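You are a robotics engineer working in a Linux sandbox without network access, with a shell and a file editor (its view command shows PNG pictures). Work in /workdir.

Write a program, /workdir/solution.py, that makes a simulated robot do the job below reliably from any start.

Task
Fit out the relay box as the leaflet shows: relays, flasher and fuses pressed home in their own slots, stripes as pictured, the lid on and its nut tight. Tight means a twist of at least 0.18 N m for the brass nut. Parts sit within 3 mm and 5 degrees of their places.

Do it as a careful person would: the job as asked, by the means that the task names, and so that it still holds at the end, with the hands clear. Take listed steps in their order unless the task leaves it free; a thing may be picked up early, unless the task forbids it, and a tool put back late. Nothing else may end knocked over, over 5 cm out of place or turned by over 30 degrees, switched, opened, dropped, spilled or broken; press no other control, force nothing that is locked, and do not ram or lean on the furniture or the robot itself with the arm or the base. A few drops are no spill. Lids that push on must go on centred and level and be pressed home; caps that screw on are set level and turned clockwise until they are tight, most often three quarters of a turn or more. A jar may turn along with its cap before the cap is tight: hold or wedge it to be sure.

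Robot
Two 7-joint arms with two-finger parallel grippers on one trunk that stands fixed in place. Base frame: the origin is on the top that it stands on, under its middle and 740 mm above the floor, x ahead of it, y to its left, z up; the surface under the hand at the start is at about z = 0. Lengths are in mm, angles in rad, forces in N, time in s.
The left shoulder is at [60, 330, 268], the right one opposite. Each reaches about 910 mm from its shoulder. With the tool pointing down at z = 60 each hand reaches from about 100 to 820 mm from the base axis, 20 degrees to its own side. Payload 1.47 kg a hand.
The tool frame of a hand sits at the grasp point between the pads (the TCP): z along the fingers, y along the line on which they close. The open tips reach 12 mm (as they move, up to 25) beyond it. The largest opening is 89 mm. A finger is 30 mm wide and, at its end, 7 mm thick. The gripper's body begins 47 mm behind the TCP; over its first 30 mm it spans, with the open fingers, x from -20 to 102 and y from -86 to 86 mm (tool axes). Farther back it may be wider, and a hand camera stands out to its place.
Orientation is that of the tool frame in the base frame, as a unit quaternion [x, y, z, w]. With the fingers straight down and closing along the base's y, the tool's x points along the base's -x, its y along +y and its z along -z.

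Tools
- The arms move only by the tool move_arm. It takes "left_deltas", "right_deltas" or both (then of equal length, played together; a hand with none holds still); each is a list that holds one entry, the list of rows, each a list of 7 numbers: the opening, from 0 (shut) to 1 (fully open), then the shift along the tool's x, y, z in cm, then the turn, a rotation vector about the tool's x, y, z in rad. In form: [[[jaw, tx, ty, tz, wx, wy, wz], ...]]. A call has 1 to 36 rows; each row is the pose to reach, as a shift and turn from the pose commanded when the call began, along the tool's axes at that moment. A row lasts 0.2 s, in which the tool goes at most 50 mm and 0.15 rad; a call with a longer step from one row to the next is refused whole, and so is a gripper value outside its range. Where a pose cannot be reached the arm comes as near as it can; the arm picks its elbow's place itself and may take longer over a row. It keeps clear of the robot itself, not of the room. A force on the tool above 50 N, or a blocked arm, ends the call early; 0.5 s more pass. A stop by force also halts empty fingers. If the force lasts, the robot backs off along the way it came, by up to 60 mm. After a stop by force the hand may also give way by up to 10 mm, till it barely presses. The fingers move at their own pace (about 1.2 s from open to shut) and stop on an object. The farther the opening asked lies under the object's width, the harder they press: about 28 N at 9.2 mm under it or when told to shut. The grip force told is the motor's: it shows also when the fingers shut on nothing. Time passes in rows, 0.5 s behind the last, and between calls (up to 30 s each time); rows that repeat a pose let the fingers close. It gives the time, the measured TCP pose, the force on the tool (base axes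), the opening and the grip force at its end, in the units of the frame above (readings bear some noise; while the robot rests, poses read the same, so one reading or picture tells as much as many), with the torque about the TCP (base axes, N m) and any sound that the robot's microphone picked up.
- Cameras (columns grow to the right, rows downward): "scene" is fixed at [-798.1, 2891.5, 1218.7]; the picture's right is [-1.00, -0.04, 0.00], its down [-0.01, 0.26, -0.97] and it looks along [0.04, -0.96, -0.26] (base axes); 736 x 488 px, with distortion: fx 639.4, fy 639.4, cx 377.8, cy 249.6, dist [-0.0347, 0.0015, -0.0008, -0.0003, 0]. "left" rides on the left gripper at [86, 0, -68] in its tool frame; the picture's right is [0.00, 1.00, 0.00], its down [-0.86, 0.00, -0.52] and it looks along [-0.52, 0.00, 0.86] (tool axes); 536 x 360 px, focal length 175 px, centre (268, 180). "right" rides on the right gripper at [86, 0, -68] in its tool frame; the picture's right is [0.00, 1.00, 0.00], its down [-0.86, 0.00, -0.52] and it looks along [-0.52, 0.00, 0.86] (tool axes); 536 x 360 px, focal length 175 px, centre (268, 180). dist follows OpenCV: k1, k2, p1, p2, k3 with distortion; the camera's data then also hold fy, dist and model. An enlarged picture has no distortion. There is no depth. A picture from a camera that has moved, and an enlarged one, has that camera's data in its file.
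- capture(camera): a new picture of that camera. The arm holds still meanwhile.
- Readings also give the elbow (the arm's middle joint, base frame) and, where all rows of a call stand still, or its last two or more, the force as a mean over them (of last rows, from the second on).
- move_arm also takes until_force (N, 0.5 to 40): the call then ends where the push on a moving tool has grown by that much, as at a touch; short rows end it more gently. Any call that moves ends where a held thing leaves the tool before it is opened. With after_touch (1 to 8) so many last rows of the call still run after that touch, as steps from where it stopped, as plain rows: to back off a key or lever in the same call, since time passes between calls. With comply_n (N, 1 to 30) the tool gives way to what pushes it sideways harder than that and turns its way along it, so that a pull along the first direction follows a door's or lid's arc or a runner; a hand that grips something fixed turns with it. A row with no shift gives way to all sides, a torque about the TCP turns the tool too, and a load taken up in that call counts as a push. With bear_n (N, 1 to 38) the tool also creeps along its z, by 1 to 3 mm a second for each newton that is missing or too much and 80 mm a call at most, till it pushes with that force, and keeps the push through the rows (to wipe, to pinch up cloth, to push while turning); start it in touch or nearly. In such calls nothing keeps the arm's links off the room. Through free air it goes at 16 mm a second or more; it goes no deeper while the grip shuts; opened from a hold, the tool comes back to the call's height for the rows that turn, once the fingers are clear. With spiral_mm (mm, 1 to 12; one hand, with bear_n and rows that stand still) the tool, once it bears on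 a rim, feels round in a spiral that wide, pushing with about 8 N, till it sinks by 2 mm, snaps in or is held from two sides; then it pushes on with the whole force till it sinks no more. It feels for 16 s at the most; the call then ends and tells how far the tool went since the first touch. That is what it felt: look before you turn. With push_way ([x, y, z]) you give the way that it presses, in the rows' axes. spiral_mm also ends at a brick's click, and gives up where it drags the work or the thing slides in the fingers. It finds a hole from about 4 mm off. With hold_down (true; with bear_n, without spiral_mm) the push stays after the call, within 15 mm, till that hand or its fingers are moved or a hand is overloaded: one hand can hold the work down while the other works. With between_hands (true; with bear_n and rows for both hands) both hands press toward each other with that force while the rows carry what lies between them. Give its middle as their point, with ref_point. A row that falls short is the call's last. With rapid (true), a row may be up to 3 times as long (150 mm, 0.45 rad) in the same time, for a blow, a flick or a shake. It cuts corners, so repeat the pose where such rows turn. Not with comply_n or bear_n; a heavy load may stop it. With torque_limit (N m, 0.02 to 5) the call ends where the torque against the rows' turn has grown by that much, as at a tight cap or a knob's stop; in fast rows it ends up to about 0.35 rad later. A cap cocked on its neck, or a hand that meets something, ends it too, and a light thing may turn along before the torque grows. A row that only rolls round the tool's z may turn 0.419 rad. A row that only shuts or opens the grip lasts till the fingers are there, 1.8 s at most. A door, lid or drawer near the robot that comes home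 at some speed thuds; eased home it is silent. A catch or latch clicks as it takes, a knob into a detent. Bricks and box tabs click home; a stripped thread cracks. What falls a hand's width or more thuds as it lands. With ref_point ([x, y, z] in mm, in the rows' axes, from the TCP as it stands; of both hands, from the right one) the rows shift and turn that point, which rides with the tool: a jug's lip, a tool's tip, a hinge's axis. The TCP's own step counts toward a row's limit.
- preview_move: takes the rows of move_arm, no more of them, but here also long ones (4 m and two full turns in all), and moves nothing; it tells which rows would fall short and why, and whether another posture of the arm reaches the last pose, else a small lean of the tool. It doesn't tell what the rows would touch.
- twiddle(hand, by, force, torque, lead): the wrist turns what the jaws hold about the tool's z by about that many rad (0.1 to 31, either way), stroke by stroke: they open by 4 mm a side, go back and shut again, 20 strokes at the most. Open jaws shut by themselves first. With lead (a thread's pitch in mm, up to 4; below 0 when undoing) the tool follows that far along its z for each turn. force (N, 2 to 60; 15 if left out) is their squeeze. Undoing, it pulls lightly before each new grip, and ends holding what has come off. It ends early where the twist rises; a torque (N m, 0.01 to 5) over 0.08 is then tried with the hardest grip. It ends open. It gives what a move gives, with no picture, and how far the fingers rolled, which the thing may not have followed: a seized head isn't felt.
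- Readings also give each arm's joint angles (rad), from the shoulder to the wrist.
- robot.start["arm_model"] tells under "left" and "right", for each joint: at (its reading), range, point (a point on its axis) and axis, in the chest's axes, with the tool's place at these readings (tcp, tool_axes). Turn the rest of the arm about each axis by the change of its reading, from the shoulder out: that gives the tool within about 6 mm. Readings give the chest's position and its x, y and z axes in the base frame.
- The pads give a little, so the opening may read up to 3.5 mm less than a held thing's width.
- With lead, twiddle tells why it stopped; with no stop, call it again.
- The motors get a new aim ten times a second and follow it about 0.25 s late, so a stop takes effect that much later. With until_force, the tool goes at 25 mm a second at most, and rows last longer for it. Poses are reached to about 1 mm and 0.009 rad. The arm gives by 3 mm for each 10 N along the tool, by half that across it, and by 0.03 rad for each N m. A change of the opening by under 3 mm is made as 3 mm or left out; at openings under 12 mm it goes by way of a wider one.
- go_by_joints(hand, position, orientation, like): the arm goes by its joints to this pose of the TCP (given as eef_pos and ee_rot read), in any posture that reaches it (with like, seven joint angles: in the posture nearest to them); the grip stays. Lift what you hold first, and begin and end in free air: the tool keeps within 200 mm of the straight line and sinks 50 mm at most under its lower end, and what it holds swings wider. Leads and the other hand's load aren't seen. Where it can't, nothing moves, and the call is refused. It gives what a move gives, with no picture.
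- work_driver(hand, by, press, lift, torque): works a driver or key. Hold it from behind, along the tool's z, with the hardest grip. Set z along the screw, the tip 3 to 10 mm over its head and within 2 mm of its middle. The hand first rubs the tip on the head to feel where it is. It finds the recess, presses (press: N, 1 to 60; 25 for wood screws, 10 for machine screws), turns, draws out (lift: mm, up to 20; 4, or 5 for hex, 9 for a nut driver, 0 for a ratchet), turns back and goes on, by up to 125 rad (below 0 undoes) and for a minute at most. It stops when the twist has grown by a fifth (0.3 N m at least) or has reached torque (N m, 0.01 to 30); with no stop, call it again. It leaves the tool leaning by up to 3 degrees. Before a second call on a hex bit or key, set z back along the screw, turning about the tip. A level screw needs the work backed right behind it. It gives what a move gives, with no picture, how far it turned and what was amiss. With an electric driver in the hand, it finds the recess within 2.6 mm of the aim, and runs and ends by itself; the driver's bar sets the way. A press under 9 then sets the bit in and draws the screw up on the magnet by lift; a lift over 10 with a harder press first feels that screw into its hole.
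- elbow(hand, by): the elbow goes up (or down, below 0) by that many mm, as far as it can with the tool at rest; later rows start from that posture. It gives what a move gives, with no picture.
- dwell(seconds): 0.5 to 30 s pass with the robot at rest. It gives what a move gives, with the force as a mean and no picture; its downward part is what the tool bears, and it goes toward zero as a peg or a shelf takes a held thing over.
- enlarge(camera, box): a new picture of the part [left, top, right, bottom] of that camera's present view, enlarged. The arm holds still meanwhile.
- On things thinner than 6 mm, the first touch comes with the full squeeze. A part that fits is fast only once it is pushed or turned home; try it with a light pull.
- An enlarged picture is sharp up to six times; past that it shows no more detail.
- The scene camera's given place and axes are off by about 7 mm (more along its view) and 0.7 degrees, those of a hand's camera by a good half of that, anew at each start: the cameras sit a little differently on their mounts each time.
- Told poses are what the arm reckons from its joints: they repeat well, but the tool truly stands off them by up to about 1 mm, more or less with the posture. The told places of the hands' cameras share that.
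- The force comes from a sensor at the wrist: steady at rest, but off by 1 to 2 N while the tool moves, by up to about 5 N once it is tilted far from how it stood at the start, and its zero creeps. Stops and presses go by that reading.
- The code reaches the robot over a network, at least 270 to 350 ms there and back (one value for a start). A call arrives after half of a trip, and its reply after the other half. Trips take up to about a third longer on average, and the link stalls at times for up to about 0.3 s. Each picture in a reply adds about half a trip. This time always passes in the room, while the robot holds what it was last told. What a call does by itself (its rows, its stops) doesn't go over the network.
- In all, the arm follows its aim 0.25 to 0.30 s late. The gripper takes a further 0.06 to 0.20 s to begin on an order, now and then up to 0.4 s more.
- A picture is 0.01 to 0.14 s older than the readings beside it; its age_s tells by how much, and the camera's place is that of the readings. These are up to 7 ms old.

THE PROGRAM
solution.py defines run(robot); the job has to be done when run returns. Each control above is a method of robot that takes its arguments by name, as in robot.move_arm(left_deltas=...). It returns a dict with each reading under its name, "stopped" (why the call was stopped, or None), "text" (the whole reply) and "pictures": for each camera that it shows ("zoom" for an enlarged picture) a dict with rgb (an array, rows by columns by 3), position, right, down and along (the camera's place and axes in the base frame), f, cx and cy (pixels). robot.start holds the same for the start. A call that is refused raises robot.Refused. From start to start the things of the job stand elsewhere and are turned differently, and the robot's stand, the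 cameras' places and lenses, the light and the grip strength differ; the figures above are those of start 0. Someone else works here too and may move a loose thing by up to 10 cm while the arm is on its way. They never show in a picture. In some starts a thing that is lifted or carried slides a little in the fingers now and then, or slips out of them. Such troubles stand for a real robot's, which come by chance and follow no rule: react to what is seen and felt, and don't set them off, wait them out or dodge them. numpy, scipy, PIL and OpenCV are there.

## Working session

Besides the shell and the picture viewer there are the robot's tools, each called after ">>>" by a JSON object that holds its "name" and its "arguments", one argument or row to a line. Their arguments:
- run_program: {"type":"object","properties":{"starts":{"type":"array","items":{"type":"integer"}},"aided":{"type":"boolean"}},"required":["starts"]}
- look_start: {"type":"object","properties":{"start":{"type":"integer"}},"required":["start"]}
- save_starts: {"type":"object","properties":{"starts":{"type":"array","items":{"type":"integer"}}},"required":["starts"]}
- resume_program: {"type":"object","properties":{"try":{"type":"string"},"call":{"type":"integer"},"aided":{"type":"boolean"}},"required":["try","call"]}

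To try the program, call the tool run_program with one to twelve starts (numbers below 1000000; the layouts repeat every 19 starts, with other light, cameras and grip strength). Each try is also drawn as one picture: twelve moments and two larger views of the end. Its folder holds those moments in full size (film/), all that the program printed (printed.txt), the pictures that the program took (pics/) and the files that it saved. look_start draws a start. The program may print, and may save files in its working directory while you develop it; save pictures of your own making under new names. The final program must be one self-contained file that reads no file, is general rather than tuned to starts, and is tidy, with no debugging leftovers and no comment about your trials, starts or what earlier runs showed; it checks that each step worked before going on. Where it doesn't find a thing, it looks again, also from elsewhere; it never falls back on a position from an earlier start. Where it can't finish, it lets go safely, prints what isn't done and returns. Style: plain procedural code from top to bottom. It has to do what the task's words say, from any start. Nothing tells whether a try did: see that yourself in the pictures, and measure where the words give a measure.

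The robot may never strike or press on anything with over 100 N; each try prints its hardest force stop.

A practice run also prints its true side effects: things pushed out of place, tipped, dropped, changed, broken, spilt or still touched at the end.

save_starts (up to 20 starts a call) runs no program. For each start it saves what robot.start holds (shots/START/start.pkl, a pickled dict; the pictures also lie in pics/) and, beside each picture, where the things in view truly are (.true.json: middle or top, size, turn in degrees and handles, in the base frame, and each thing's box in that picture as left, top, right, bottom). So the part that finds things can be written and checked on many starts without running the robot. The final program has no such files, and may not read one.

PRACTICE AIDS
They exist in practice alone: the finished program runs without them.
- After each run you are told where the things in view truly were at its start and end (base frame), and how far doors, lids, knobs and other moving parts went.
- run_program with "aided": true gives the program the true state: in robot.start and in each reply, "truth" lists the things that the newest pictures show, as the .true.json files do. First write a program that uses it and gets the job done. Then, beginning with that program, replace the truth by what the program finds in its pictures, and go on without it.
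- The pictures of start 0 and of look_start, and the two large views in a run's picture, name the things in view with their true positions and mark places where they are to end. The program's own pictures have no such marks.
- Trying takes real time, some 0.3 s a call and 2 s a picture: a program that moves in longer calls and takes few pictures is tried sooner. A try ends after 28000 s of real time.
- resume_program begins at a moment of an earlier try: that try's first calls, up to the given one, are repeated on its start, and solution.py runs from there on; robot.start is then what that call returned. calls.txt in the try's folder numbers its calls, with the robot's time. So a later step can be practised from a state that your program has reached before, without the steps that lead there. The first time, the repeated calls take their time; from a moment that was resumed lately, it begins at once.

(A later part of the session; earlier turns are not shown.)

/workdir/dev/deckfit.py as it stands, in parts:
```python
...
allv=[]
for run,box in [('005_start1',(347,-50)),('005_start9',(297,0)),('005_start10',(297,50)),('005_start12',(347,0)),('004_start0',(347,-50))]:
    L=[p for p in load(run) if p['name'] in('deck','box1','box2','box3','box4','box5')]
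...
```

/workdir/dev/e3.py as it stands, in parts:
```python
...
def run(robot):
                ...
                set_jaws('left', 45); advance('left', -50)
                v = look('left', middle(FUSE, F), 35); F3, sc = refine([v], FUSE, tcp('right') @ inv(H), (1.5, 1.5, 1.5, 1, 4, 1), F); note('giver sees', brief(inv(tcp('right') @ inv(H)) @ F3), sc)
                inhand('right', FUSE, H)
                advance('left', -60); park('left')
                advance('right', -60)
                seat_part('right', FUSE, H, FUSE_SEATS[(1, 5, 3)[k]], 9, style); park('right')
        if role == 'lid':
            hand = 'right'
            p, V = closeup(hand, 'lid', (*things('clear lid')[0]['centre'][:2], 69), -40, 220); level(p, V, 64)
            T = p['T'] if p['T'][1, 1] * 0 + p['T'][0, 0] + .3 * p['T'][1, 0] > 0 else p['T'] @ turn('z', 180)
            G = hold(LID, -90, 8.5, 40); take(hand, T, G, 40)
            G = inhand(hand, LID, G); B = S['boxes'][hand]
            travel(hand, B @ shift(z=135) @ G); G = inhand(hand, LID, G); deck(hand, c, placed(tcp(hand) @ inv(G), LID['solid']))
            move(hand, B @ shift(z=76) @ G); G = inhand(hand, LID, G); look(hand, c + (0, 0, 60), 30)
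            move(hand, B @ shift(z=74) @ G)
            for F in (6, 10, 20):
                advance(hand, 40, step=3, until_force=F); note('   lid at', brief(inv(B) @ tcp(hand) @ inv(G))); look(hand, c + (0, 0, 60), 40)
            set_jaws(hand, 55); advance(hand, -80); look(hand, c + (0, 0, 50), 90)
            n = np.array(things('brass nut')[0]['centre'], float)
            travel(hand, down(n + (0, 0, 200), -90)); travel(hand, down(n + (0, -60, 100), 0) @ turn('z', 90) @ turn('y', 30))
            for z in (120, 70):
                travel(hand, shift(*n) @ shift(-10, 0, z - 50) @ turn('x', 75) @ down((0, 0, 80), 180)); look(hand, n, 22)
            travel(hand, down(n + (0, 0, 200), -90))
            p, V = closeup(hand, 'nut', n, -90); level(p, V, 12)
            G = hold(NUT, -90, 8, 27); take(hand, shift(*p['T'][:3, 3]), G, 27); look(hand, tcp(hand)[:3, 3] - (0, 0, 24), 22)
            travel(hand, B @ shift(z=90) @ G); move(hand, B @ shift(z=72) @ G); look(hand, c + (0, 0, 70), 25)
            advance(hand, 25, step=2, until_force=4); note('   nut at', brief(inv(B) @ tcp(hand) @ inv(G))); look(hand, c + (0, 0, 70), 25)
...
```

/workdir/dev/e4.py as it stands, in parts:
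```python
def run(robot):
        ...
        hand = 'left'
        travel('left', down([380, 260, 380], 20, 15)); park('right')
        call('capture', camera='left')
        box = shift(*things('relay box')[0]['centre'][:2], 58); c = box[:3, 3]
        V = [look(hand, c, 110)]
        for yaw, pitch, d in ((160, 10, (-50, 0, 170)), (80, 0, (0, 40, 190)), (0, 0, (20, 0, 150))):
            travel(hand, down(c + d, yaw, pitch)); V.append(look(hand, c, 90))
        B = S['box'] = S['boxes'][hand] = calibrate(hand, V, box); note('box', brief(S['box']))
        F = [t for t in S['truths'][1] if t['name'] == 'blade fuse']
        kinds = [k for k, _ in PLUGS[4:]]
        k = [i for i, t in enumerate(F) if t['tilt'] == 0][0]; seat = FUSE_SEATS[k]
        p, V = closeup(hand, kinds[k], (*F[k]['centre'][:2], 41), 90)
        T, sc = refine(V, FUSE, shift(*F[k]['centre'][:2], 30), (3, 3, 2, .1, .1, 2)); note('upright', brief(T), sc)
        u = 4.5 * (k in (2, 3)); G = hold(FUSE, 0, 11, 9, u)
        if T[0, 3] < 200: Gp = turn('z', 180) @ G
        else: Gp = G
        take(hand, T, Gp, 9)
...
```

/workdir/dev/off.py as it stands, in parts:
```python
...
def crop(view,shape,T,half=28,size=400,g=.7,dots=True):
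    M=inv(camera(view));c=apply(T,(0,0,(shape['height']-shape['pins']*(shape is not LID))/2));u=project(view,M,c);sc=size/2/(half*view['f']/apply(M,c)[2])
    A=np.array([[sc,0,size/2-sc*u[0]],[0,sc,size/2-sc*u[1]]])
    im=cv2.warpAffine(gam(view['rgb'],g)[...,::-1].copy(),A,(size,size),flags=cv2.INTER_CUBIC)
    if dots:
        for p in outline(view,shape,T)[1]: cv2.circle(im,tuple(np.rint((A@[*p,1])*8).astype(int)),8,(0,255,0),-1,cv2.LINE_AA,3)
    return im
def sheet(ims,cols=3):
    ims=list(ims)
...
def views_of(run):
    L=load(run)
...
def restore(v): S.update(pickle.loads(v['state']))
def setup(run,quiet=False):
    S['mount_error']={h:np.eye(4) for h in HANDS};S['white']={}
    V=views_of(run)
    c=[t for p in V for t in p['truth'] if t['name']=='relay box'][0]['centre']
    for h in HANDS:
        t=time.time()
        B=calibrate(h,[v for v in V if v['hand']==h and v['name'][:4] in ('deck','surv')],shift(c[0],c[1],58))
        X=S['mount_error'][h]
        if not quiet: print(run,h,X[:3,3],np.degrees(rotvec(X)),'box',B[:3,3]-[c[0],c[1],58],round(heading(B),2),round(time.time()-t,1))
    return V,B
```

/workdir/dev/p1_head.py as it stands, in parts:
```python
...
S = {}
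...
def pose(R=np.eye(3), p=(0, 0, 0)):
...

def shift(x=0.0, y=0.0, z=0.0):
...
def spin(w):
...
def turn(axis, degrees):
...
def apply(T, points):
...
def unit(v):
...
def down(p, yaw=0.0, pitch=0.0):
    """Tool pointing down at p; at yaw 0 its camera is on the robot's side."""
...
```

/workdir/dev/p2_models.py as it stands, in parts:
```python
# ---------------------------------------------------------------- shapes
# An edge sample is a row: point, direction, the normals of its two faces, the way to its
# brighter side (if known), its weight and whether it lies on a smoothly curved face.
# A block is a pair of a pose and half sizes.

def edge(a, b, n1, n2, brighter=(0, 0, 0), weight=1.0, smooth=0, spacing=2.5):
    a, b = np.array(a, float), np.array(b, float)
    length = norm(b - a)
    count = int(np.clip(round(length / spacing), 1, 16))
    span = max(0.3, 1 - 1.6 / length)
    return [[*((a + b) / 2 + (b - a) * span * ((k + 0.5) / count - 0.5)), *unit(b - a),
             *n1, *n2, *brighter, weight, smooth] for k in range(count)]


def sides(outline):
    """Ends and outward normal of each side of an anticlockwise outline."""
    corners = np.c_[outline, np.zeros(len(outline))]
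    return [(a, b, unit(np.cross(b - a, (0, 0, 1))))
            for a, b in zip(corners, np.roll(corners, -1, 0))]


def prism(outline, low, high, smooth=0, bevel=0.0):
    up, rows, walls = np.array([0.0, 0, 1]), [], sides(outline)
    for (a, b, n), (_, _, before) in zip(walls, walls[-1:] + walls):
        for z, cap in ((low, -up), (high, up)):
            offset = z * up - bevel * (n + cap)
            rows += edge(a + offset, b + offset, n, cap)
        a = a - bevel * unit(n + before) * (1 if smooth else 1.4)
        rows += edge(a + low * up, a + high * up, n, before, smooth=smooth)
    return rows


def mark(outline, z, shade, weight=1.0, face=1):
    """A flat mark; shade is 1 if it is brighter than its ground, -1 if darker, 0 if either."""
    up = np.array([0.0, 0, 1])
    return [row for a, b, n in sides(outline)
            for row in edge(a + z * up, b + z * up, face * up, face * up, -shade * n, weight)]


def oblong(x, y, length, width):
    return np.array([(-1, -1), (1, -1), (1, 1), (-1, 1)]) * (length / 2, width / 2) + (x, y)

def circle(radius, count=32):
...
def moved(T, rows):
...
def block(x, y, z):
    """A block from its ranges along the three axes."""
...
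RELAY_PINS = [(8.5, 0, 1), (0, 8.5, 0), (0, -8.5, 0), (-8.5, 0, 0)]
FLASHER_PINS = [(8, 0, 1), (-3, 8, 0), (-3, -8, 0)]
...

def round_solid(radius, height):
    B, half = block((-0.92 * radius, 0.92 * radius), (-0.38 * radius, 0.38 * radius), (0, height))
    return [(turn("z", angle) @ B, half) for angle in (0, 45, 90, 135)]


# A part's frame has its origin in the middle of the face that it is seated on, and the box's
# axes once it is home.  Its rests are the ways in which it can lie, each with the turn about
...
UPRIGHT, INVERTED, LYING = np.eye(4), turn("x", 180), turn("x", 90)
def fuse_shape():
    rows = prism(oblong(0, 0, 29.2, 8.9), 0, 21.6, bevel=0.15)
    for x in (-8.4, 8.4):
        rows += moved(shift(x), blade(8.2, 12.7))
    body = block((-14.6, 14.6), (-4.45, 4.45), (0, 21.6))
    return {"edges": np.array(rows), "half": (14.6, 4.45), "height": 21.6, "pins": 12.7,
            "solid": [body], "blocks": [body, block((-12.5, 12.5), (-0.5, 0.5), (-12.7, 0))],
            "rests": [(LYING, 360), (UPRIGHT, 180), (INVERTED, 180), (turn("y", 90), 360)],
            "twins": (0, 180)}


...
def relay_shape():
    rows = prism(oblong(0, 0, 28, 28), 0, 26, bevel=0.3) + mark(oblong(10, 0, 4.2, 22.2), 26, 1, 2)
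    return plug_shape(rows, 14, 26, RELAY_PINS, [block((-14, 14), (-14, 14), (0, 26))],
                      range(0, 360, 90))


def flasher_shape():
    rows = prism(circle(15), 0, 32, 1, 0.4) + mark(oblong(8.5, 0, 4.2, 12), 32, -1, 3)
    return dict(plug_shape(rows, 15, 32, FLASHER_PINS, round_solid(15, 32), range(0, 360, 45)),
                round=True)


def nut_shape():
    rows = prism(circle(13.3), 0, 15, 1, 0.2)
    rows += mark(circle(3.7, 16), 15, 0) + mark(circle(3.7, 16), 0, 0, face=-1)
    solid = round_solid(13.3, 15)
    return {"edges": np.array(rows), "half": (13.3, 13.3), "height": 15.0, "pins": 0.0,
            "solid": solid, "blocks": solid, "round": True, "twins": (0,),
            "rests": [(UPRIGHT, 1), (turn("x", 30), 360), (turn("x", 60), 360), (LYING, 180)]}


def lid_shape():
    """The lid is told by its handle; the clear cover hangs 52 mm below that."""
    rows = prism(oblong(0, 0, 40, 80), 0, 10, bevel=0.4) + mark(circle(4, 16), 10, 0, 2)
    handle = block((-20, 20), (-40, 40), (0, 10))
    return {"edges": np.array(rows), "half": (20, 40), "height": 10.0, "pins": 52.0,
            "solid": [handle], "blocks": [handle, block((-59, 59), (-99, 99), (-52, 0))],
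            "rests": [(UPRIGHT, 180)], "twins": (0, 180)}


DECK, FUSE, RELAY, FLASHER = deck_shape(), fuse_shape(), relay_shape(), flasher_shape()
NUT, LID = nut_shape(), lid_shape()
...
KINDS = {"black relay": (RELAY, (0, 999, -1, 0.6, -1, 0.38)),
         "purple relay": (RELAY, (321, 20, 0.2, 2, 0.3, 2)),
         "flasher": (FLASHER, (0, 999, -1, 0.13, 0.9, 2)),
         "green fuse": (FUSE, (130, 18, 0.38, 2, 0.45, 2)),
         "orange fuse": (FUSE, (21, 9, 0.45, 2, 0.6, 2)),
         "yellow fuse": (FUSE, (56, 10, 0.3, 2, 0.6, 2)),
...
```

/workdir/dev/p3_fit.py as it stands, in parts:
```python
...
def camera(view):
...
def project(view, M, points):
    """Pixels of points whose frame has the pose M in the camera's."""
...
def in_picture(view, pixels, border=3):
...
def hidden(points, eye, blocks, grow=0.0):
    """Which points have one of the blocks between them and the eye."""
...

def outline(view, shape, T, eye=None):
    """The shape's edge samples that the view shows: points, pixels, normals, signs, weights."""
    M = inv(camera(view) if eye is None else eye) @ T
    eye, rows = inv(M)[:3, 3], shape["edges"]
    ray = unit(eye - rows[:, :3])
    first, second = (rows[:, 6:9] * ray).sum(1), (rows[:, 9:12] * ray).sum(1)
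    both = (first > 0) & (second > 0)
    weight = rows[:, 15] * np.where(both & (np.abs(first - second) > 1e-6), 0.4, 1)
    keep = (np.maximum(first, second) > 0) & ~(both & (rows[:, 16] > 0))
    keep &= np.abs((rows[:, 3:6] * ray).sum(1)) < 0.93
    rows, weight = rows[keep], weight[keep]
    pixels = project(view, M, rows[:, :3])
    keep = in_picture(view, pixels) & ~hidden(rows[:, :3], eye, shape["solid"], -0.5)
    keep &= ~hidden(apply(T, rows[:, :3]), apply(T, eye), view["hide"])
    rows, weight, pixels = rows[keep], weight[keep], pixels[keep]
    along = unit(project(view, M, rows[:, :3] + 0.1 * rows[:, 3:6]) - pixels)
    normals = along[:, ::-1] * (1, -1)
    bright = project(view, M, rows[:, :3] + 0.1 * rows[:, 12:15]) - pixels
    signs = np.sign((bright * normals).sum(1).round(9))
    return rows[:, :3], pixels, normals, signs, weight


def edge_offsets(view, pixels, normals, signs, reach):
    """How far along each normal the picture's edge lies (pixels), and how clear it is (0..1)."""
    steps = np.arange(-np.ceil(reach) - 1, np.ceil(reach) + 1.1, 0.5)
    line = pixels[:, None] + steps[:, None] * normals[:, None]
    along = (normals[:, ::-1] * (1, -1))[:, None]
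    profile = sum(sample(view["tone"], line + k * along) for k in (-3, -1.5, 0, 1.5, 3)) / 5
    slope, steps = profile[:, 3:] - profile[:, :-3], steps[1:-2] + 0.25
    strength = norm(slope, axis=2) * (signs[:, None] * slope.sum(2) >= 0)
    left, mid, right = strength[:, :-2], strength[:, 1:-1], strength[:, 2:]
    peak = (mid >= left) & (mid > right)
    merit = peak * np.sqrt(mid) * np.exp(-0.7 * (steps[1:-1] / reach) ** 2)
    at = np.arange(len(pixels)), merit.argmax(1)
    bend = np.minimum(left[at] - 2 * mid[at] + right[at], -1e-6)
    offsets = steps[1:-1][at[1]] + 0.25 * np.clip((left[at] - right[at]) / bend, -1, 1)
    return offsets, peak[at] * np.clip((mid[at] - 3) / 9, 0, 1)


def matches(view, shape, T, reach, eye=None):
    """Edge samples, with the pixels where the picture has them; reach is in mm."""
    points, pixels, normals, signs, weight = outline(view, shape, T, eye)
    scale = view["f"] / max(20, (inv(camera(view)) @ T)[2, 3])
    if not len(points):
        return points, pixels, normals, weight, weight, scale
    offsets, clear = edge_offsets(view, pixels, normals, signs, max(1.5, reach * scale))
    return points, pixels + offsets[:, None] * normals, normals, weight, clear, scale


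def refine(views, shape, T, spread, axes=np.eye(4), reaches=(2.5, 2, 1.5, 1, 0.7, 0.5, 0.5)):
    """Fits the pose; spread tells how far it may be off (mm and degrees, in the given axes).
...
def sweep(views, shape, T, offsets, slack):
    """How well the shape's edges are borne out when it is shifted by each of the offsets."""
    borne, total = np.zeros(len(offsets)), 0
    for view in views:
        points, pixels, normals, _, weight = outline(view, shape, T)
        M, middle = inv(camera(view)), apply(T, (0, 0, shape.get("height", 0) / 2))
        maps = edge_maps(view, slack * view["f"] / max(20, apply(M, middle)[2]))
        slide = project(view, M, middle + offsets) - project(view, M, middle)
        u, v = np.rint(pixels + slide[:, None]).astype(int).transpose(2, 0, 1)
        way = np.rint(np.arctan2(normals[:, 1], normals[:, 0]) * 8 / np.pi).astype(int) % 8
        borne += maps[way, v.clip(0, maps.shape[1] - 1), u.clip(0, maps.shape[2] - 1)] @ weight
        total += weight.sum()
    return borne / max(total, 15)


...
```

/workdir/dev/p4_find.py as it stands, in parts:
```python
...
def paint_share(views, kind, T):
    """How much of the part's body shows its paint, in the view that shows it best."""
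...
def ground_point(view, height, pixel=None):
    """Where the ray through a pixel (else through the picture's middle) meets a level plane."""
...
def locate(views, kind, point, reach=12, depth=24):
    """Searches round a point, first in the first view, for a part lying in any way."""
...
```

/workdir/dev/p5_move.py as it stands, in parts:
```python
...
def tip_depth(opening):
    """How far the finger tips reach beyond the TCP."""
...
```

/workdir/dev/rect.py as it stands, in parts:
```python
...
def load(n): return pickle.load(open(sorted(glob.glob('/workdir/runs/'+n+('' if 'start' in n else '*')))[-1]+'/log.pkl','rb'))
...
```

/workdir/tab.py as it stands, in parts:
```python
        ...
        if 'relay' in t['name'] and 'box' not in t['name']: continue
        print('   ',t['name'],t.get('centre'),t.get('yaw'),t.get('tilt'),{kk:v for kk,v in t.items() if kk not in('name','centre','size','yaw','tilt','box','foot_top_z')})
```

View /workdir/v/a.png

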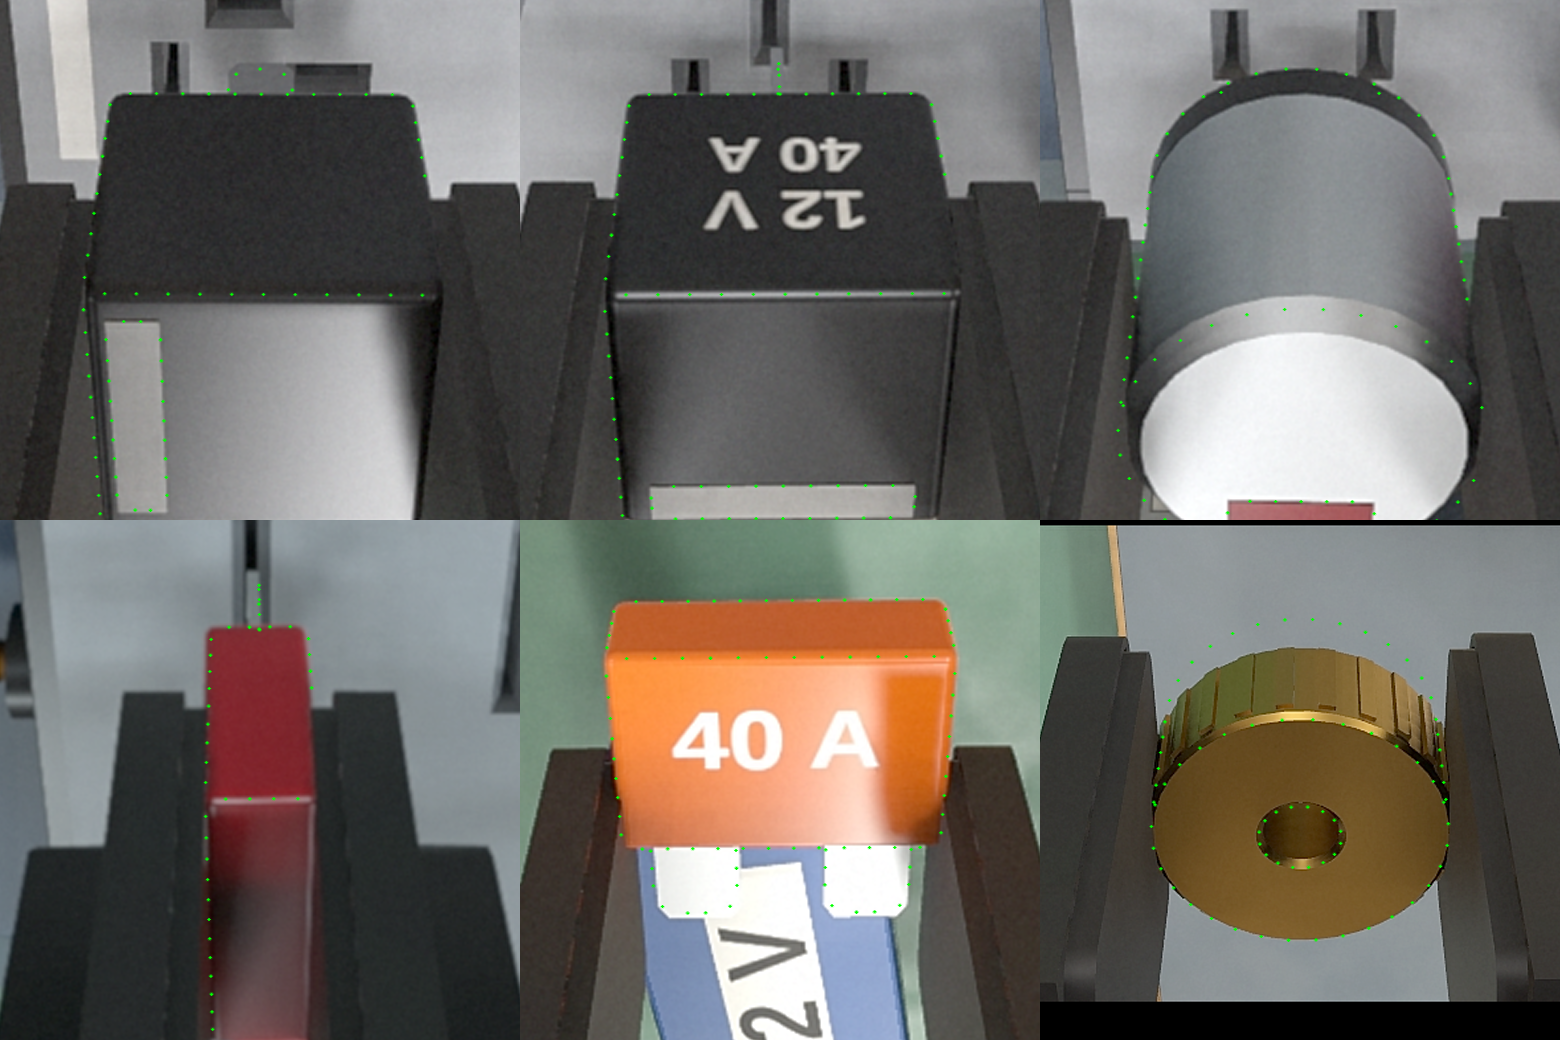

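```bash
cd /workdir && python - <<'EOF'
p='dev/p2_models.py';s=open(p).read()
old=s[s.index('# An edge sample'):s.index('def mark(')]
new='''# An edge sample is a row: point, direction, the normals of its two faces, the way to its
# brighter side (if known), its weight, whether it lies on a smoothly curved face, and the
# radius to which it is rounded.  A block is a pair of a pose and half sizes.

def edge(a, b, n1, n2, brighter=(0, 0, 0), weight=1.0, smooth=0, radius=0.0):
    a, b = np.array(a, float), np.array(b, float)
    length = norm(b - a)
    count = int(np.clip(round(length / 2.5), 1, 16))
    used = max(0.3, 1 - (1.6 + radius) / length)
    centre = (a + b) / 2 - radius * np.add(n1, n2)
    return [[*(centre + (b - a) * used * ((k + 0.5) / count - 0.5)), *unit(b - a),
             *n1, *n2, *brighter, weight, smooth, radius] for k in range(count)]


def sides(outline):
    """Ends and outward normal of each side of an anticlockwise outline."""
    corners = np.c_[outline, np.zeros(len(outline))]
    return [(a, b, unit(np.cross(b - a, (0, 0, 1))))
            for a, b in zip(corners, np.roll(corners, -1, 0))]


def cuboid(length, width, height, radius):
    up, rows, walls = np.array([0.0, 0, 1]), [], sides(oblong(0, 0, length, width))
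    for (a, b, n), (_, _, before) in zip(walls, walls[-1:] + walls):
        rows += edge(a, b, n, -up, radius=radius)
        rows += edge(a + height * up, b + height * up, n, up, radius=radius)
        rows += edge(a, a + height * up, n, before, radius=radius)
    return rows


def lathe(profile, count=30):
    """A round body from its profile: radius and height, from the bottom outward and up."""
    corners = np.insert(np.array(profile, float), 1, 0, axis=1)
    normals = unit(np.cross((0, 1, 0), np.diff(corners, axis=0)))
    step, rows = turn("z", 360 / count), []
    for corner, below, above in zip(corners[1:], normals, normals[1:]):
        rows += edge(corner - (0, 0.5, 0), corner + (0, 0.5, 0), below, above,
                     weight=corner[0] / 13)
    for a, b, n in zip(corners, corners[1:], normals):
        if b[2] - a[2] > 2.5:
            beside = [apply(turn("z", side * 180 / count), n) for side in (-1, 1)]
            rows += edge(a, b, *beside, smooth=1)
    return [row for k in range(count) for row in moved(np.linalg.matrix_power(step, k), rows)]


'''
s=s.replace(old,new)
old=s[s.index('def round_solid'):s.index('# A part\'s frame')]
new='''def round_solid(radius, low, high):
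    B, half = block((-0.92 * radius, 0.92 * radius), (-0.38 * radius, 0.38 * radius), (low, high))
    return [(turn("z", angle) @ B, half) for angle in (0, 45, 90, 135)]


'''
s=s.replace(old,new)
s=s.replace("rows = prism(oblong(0, 0, 29.2, 8.9), 0, 21.6, bevel=0.15)","rows = cuboid(29.2, 8.9, 21.6, 0.8)")
s=s.replace("rows = prism(oblong(0, 0, 28, 28), 0, 26, bevel=0.3) +","rows = cuboid(28, 28, 26, 1.2) +")
s=s.replace("rows = prism(circle(15), 0, 32, 1, 0.4) + mark","rows = lathe([(0, 0), (15, 0), (15, 30), (13, 32), (0, 32)])\n    rows += mark")
s=s.replace("round_solid(15, 32)","round_solid(14, 0, 32)")
s=s.replace('''rows = prism(circle(13.3), 0, 15, 1, 0.2)
''','''rows = lathe([(0, 0), (7.2, 0), (7.2, 5), (13.3, 5), (13.3, 14.5), (12.5, 15), (0, 15)])
''')
s=s.replace("solid = round_solid(13.3, 15)","solid = round_solid(13.3, 5, 15) + round_solid(7.2, 0, 5)")
s=s.replace("rows = prism(oblong(0, 0, 40, 80), 0, 10, bevel=0.4) +","rows = cuboid(40, 80, 10, 2) +")
open(p,'w').write(s)
p='dev/p3_fit.py';s=open(p).read()
old=s[s.index('def outline('):s.index('def edge_offsets')]
new='''def outline(view, shape, T):
    """The shape's edge samples that the view shows: points, pixels, normals, signs, weights."""
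    M = inv(camera(view)) @ T
    eye, rows = inv(M)[:3, 3], shape["edges"]
    ray = unit(eye - rows[:, :3])
    first, second = (rows[:, 6:9] * ray).sum(1), (rows[:, 9:12] * ray).sum(1)
    crease = (first > 0) & (second > 0) & (np.abs(first - second) > 1e-6)
    keep = (np.maximum(first, second) > 0) & ~(crease & (rows[:, 16] > 0))
    keep &= np.abs((rows[:, 3:6] * ray).sum(1)) < 0.93
    rows, crease, ray = rows[keep], crease[keep], ray[keep]
    outward, grazed = unit(rows[:, 6:9] + rows[:, 9:12]), unit(np.cross(rows[:, 3:6], ray))
    grazed *= np.sign((grazed * outward).sum(1, keepdims=True))
    points = rows[:, :3] + rows[:, 17:] * np.where(crease[:, None], outward, grazed)
    pixels = project(view, M, points)
    keep = in_picture(view, pixels) & ~hidden(points, eye, shape["solid"], -0.8)
    keep &= ~hidden(apply(T, points), apply(T, eye), view["hide"], -0.8)
    rows, crease, points, pixels = rows[keep], crease[keep], points[keep], pixels[keep]
    normals = unit(project(view, M, points + 0.1 * rows[:, 3:6]) - pixels)[:, ::-1] * (1, -1)
    bright = project(view, M, points + 0.1 * rows[:, 12:15]) - pixels
    signs = np.sign((bright * normals).sum(1).round(9))
    return points, pixels, normals, signs, rows[:, 15] * np.where(crease, 0.4, 1)


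'''
s=s.replace(old,new)
s=s.replace("def matches(view, shape, T, reach, eye=None):","def matches(view, shape, T, reach):").replace("outline(view, shape, T, eye)","outline(view, shape, T)")
open(p,'w').write(s)
EOF
cat > /tmp/t.py <<'EOF'
exec(open('/workdir/dev/off.py').read())
import copy
def hold(shape, yaw, depth, w, u=0):
    return shift(z=shape['height'] - depth + tip_depth(w)) @ down((0, 0, 0), yaw) @ shift(u)
D={'fuse':[],'relay':[],'flasher':[],'nut':[],'lid':[]}
def add(k,V,T,spread,axes=np.eye(4)): D[k].append((copy.deepcopy(S['mount_error']),V,T,spread,axes))
def flat(T,z):
    T=T.copy();k = np.abs(T[2, :3]).argmax(); a = T[:3, k] * np.sign(T[2, k])
    T[:3, :3] = spin(np.cross(a, (0, 0, 1))) @ T[:3, :3]; T[2, 3] = z; return T
for run in ('005_start1','005_start9','005_start12'):
    V,B=setup(run,True)
    for i,v in enumerate(V[:-1]):
        if v['name'] in('fuse','nut','lid') and i%2==0:
            name={'fuse':'blade fuse','nut':'brass nut','lid':'clear lid'}[v['name']]
            g=ground_point(v,17 if v['name']!='lid' else 60);t=min([t for t in v['truth'] if t['name']==name],key=lambda t:norm(np.subtract(t['centre'][:2],g[:2])))
            c=np.array(t['centre'],float)
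            if v['name']=='fuse':
                if t['tilt']!=90 or c[2]!=17: continue
                kind=max([k for k in KINDS if 'fuse' in k],key=lambda k:paint_share([v],k,shift(*c)@LYING@shift(z=-11)))
            else: kind=v['name']
            if kind=='lid': c[2]=69
            p=locate(V[i:i+2],kind,c)
            if kind=='nut' and t['tilt']: add(kind,V[i:i+2],p['T'],(3,3,3,10,10,10))
            else: add(v['name'],V[i:i+2],flat(p['T'],{'fuse':16.5,'nut':t['foot_top_z'][0],'lid':64}[v['name']]),(3,3,.5,.01,.01,5))
V=views_of('007_start0');restore(V[10])
for i,k,yaw in((8,'relay',90),(16,'relay',0),(24,'relay',90),(32,'flasher',0)):
    v=V[i];add(k,[v],v['tcp']['left']@inv(hold(RELAY if k=='relay' else FLASHER,yaw,12,28)),(3,1.5,.7,.3,.3,.3),v['tcp']['left'])
for i,k,y,yaw in((6,'relay',275,0),(14,'relay',107,90),(22,'relay',219,-90),(30,'flasher',163,0)):
    add(k,V[i:i+2],shift(361.2,y,30)@turn('z',yaw),(3,3,.5,.01,.01,3))
for r in('008_start3','008_start16'):
    V=views_of(r);restore(V[-1]);v=[v for v in V if v['name']=='inhand'][0]
    add('fuse',[v],v['tcp']['left']@inv(hold(FUSE,0,11,9))@shift(z=.7),(3,1.5,.7,.3,.3,.3),v['tcp']['left'])
V=views_of('007_start14');restore(V[12])
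G = pose(np.array([(0, 0, 1), (-1, 0, 0), (0, -1, 0)]).T, (0, tip_depth(29) - 4.45 + 1.3, -8))
for i in(12,13): v=V[i];add('fuse',[v],v['tcp']['left']@inv(G),(3,1.5,.7,.3,.3,.3),v['tcp']['left'])
V=views_of('007_start13');restore(V[12])
for i in(21,22):v=V[i];add('nut',[v],v['tcp']['right']@inv(hold(NUT,0,8,27)),(3,1.5,.7,.3,.3,.3),v['tcp']['right'])
for i in(8,9):v=V[i];add('lid',[v],v['tcp']['right']@inv(hold(LID,-90,8.5,40)),(3,1.5,.7,.3,.3,.3),v['tcp']['right'])
for k in D:
    for d in D[k]:
        for v in d[1]:
            for c in('maps','paint','hsv','truth','state'): v.pop(c,None)
pickle.dump(D,open('/tmp/dims.pkl','wb'));print({k:len(v) for k,v in D.items()})
EOF
python /tmp/t.py
cat > /tmp/t2.py <<'EOF'
exec(open('/workdir/dev/off.py').read())
D=pickle.load(open('/tmp/dims.pkl','rb'))
def bl(w,l,c):
    w/=2;o=[(-w,0),(-w,c-l),(c-w,-l),(w-c,-l),(w,c-l),(w,0)]
    return moved(turn('x',90),[r for a,b,n in sides(o)[:-1] for r in edge(a,b,(0,0,1),(0,0,-1))])
def fuse(W,Th,H,r,bx,bw,L): return dict(FUSE,edges=np.array(cuboid(W,Th,H,r)+[q for x in(-bx,bx) for q in moved(shift(x),bl(bw,L,1.3))]))
def plug(rows,pins,L,k): return rows+[q for x,y,a in pins for q in moved(shift(x*k,y*k)@turn('z',90*a),bl(6.3,L,1.3))]
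def relay(W,H,r,sx,sw,sl,L): return dict(RELAY,edges=np.array(plug(cuboid(W,W,H,r)+mark(oblong(sx,0,sw,sl),H,1,2),RELAY_PINS,L,1)))
def flasher(R0,R,h,rt,H,sx,sw,sl): return dict(FLASHER,edges=np.array(plug(lathe([(0,0),(R0,0),(R,h),(rt,H),(0,H)])+mark(oblong(sx,0,sw,sl),H,-1,3),FLASHER_PINS,11,1)))
def nut(rb,hb,R,h,rt,rh): return dict(NUT,edges=np.array(lathe([(0,0),(rb,0),(rb,hb),(R,hb),(R,h),(rt,15),(0,15)])+mark(circle(rh,16),15,0)+mark(circle(rh,16),0,0,face=-1)))
def lid(W,L,H,r,rh): return dict(LID,edges=np.array(cuboid(W,L,H,r)+mark(circle(rh,16),H,0,2)))
def cost(k,sh,store=False):
    tot=[]
    for n,(me,V,T,sp,ax) in enumerate(D[k]):
        S['mount_error']=me;T2,sc=refine(V,sh,T,sp,ax,(1.5,1,.7,.5) if store else (.7,.5))
        if store: D[k][n]=(me,V,T2,sp,ax)
        b=t=0
        for v in V:
            P,U,N,w,c,s=matches(v,sh,T2,.6);m=((U-project(v,inv(camera(v))@T2,P))*N).sum(1)/s
            b+=(w*c*np.exp(-(m/.3)**2)).sum();t+=w.sum()
        tot.append(b/t)
    return np.mean(tot)
ims=[]
for k,f,x in(('fuse',fuse,[29.2,8.9,21.6,.8,8.4,8.2,12.7]),('relay',relay,[28,26,1.2,10,4.2,22.2,11]),('flasher',flasher,[15,15,30,13,32,8.5,4.2,12]),('nut',nut,[7.2,5,13.3,14.4,12.5,3.8]),('lid',lid,[40,80,10,2,4])):
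    x=np.array(x,float);cost(k,f(*x),True);best=cost(k,f(*x));b0=best
    for st in(.5,.3,.3,.15):
        for i in range(len(x)):
            for d in(st,-st):
                y=x.copy();y[i]+=d;c=cost(k,f(*y))
                if c>best+1e-3: x,best=y,c;break
    print(k,x,round(b0,3),round(best,3),flush=True)
    for me,V,T,sp,ax in (D[k][0],D[k][-1]) if k!='nut' else (D[k][1],D[k][-1]):
        S['mount_error']=me;sh=f(*x);ims.append(crop(V[0],sh,refine(V,sh,T,sp,ax,(.7,.5))[0],24 if k!='lid' else 50,380))
sheet(ims,5)
EOF
timeout 550 python /tmp/t2.py
```

```text
{'fuse': 20, 'relay': 6, 'flasher': 2, 'nut': 5, 'lid': 5}
fuse [29.2   8.4  21.6   0.8   8.05  8.2  12.7 ] 0.694 0.783
relay [27.65 26.2   1.35 10.    4.35 22.2  11.5 ] 0.723 0.836
flasher [14.85 14.65 29.7  13.   32.    8.    3.9  11.85] 0.609 0.796
nut [ 6.55  5.05 13.3  14.1  13.    3.95] 0.61 0.742
lid [39.7  79.05 10.35  1.25  3.85] 0.508 0.616
```

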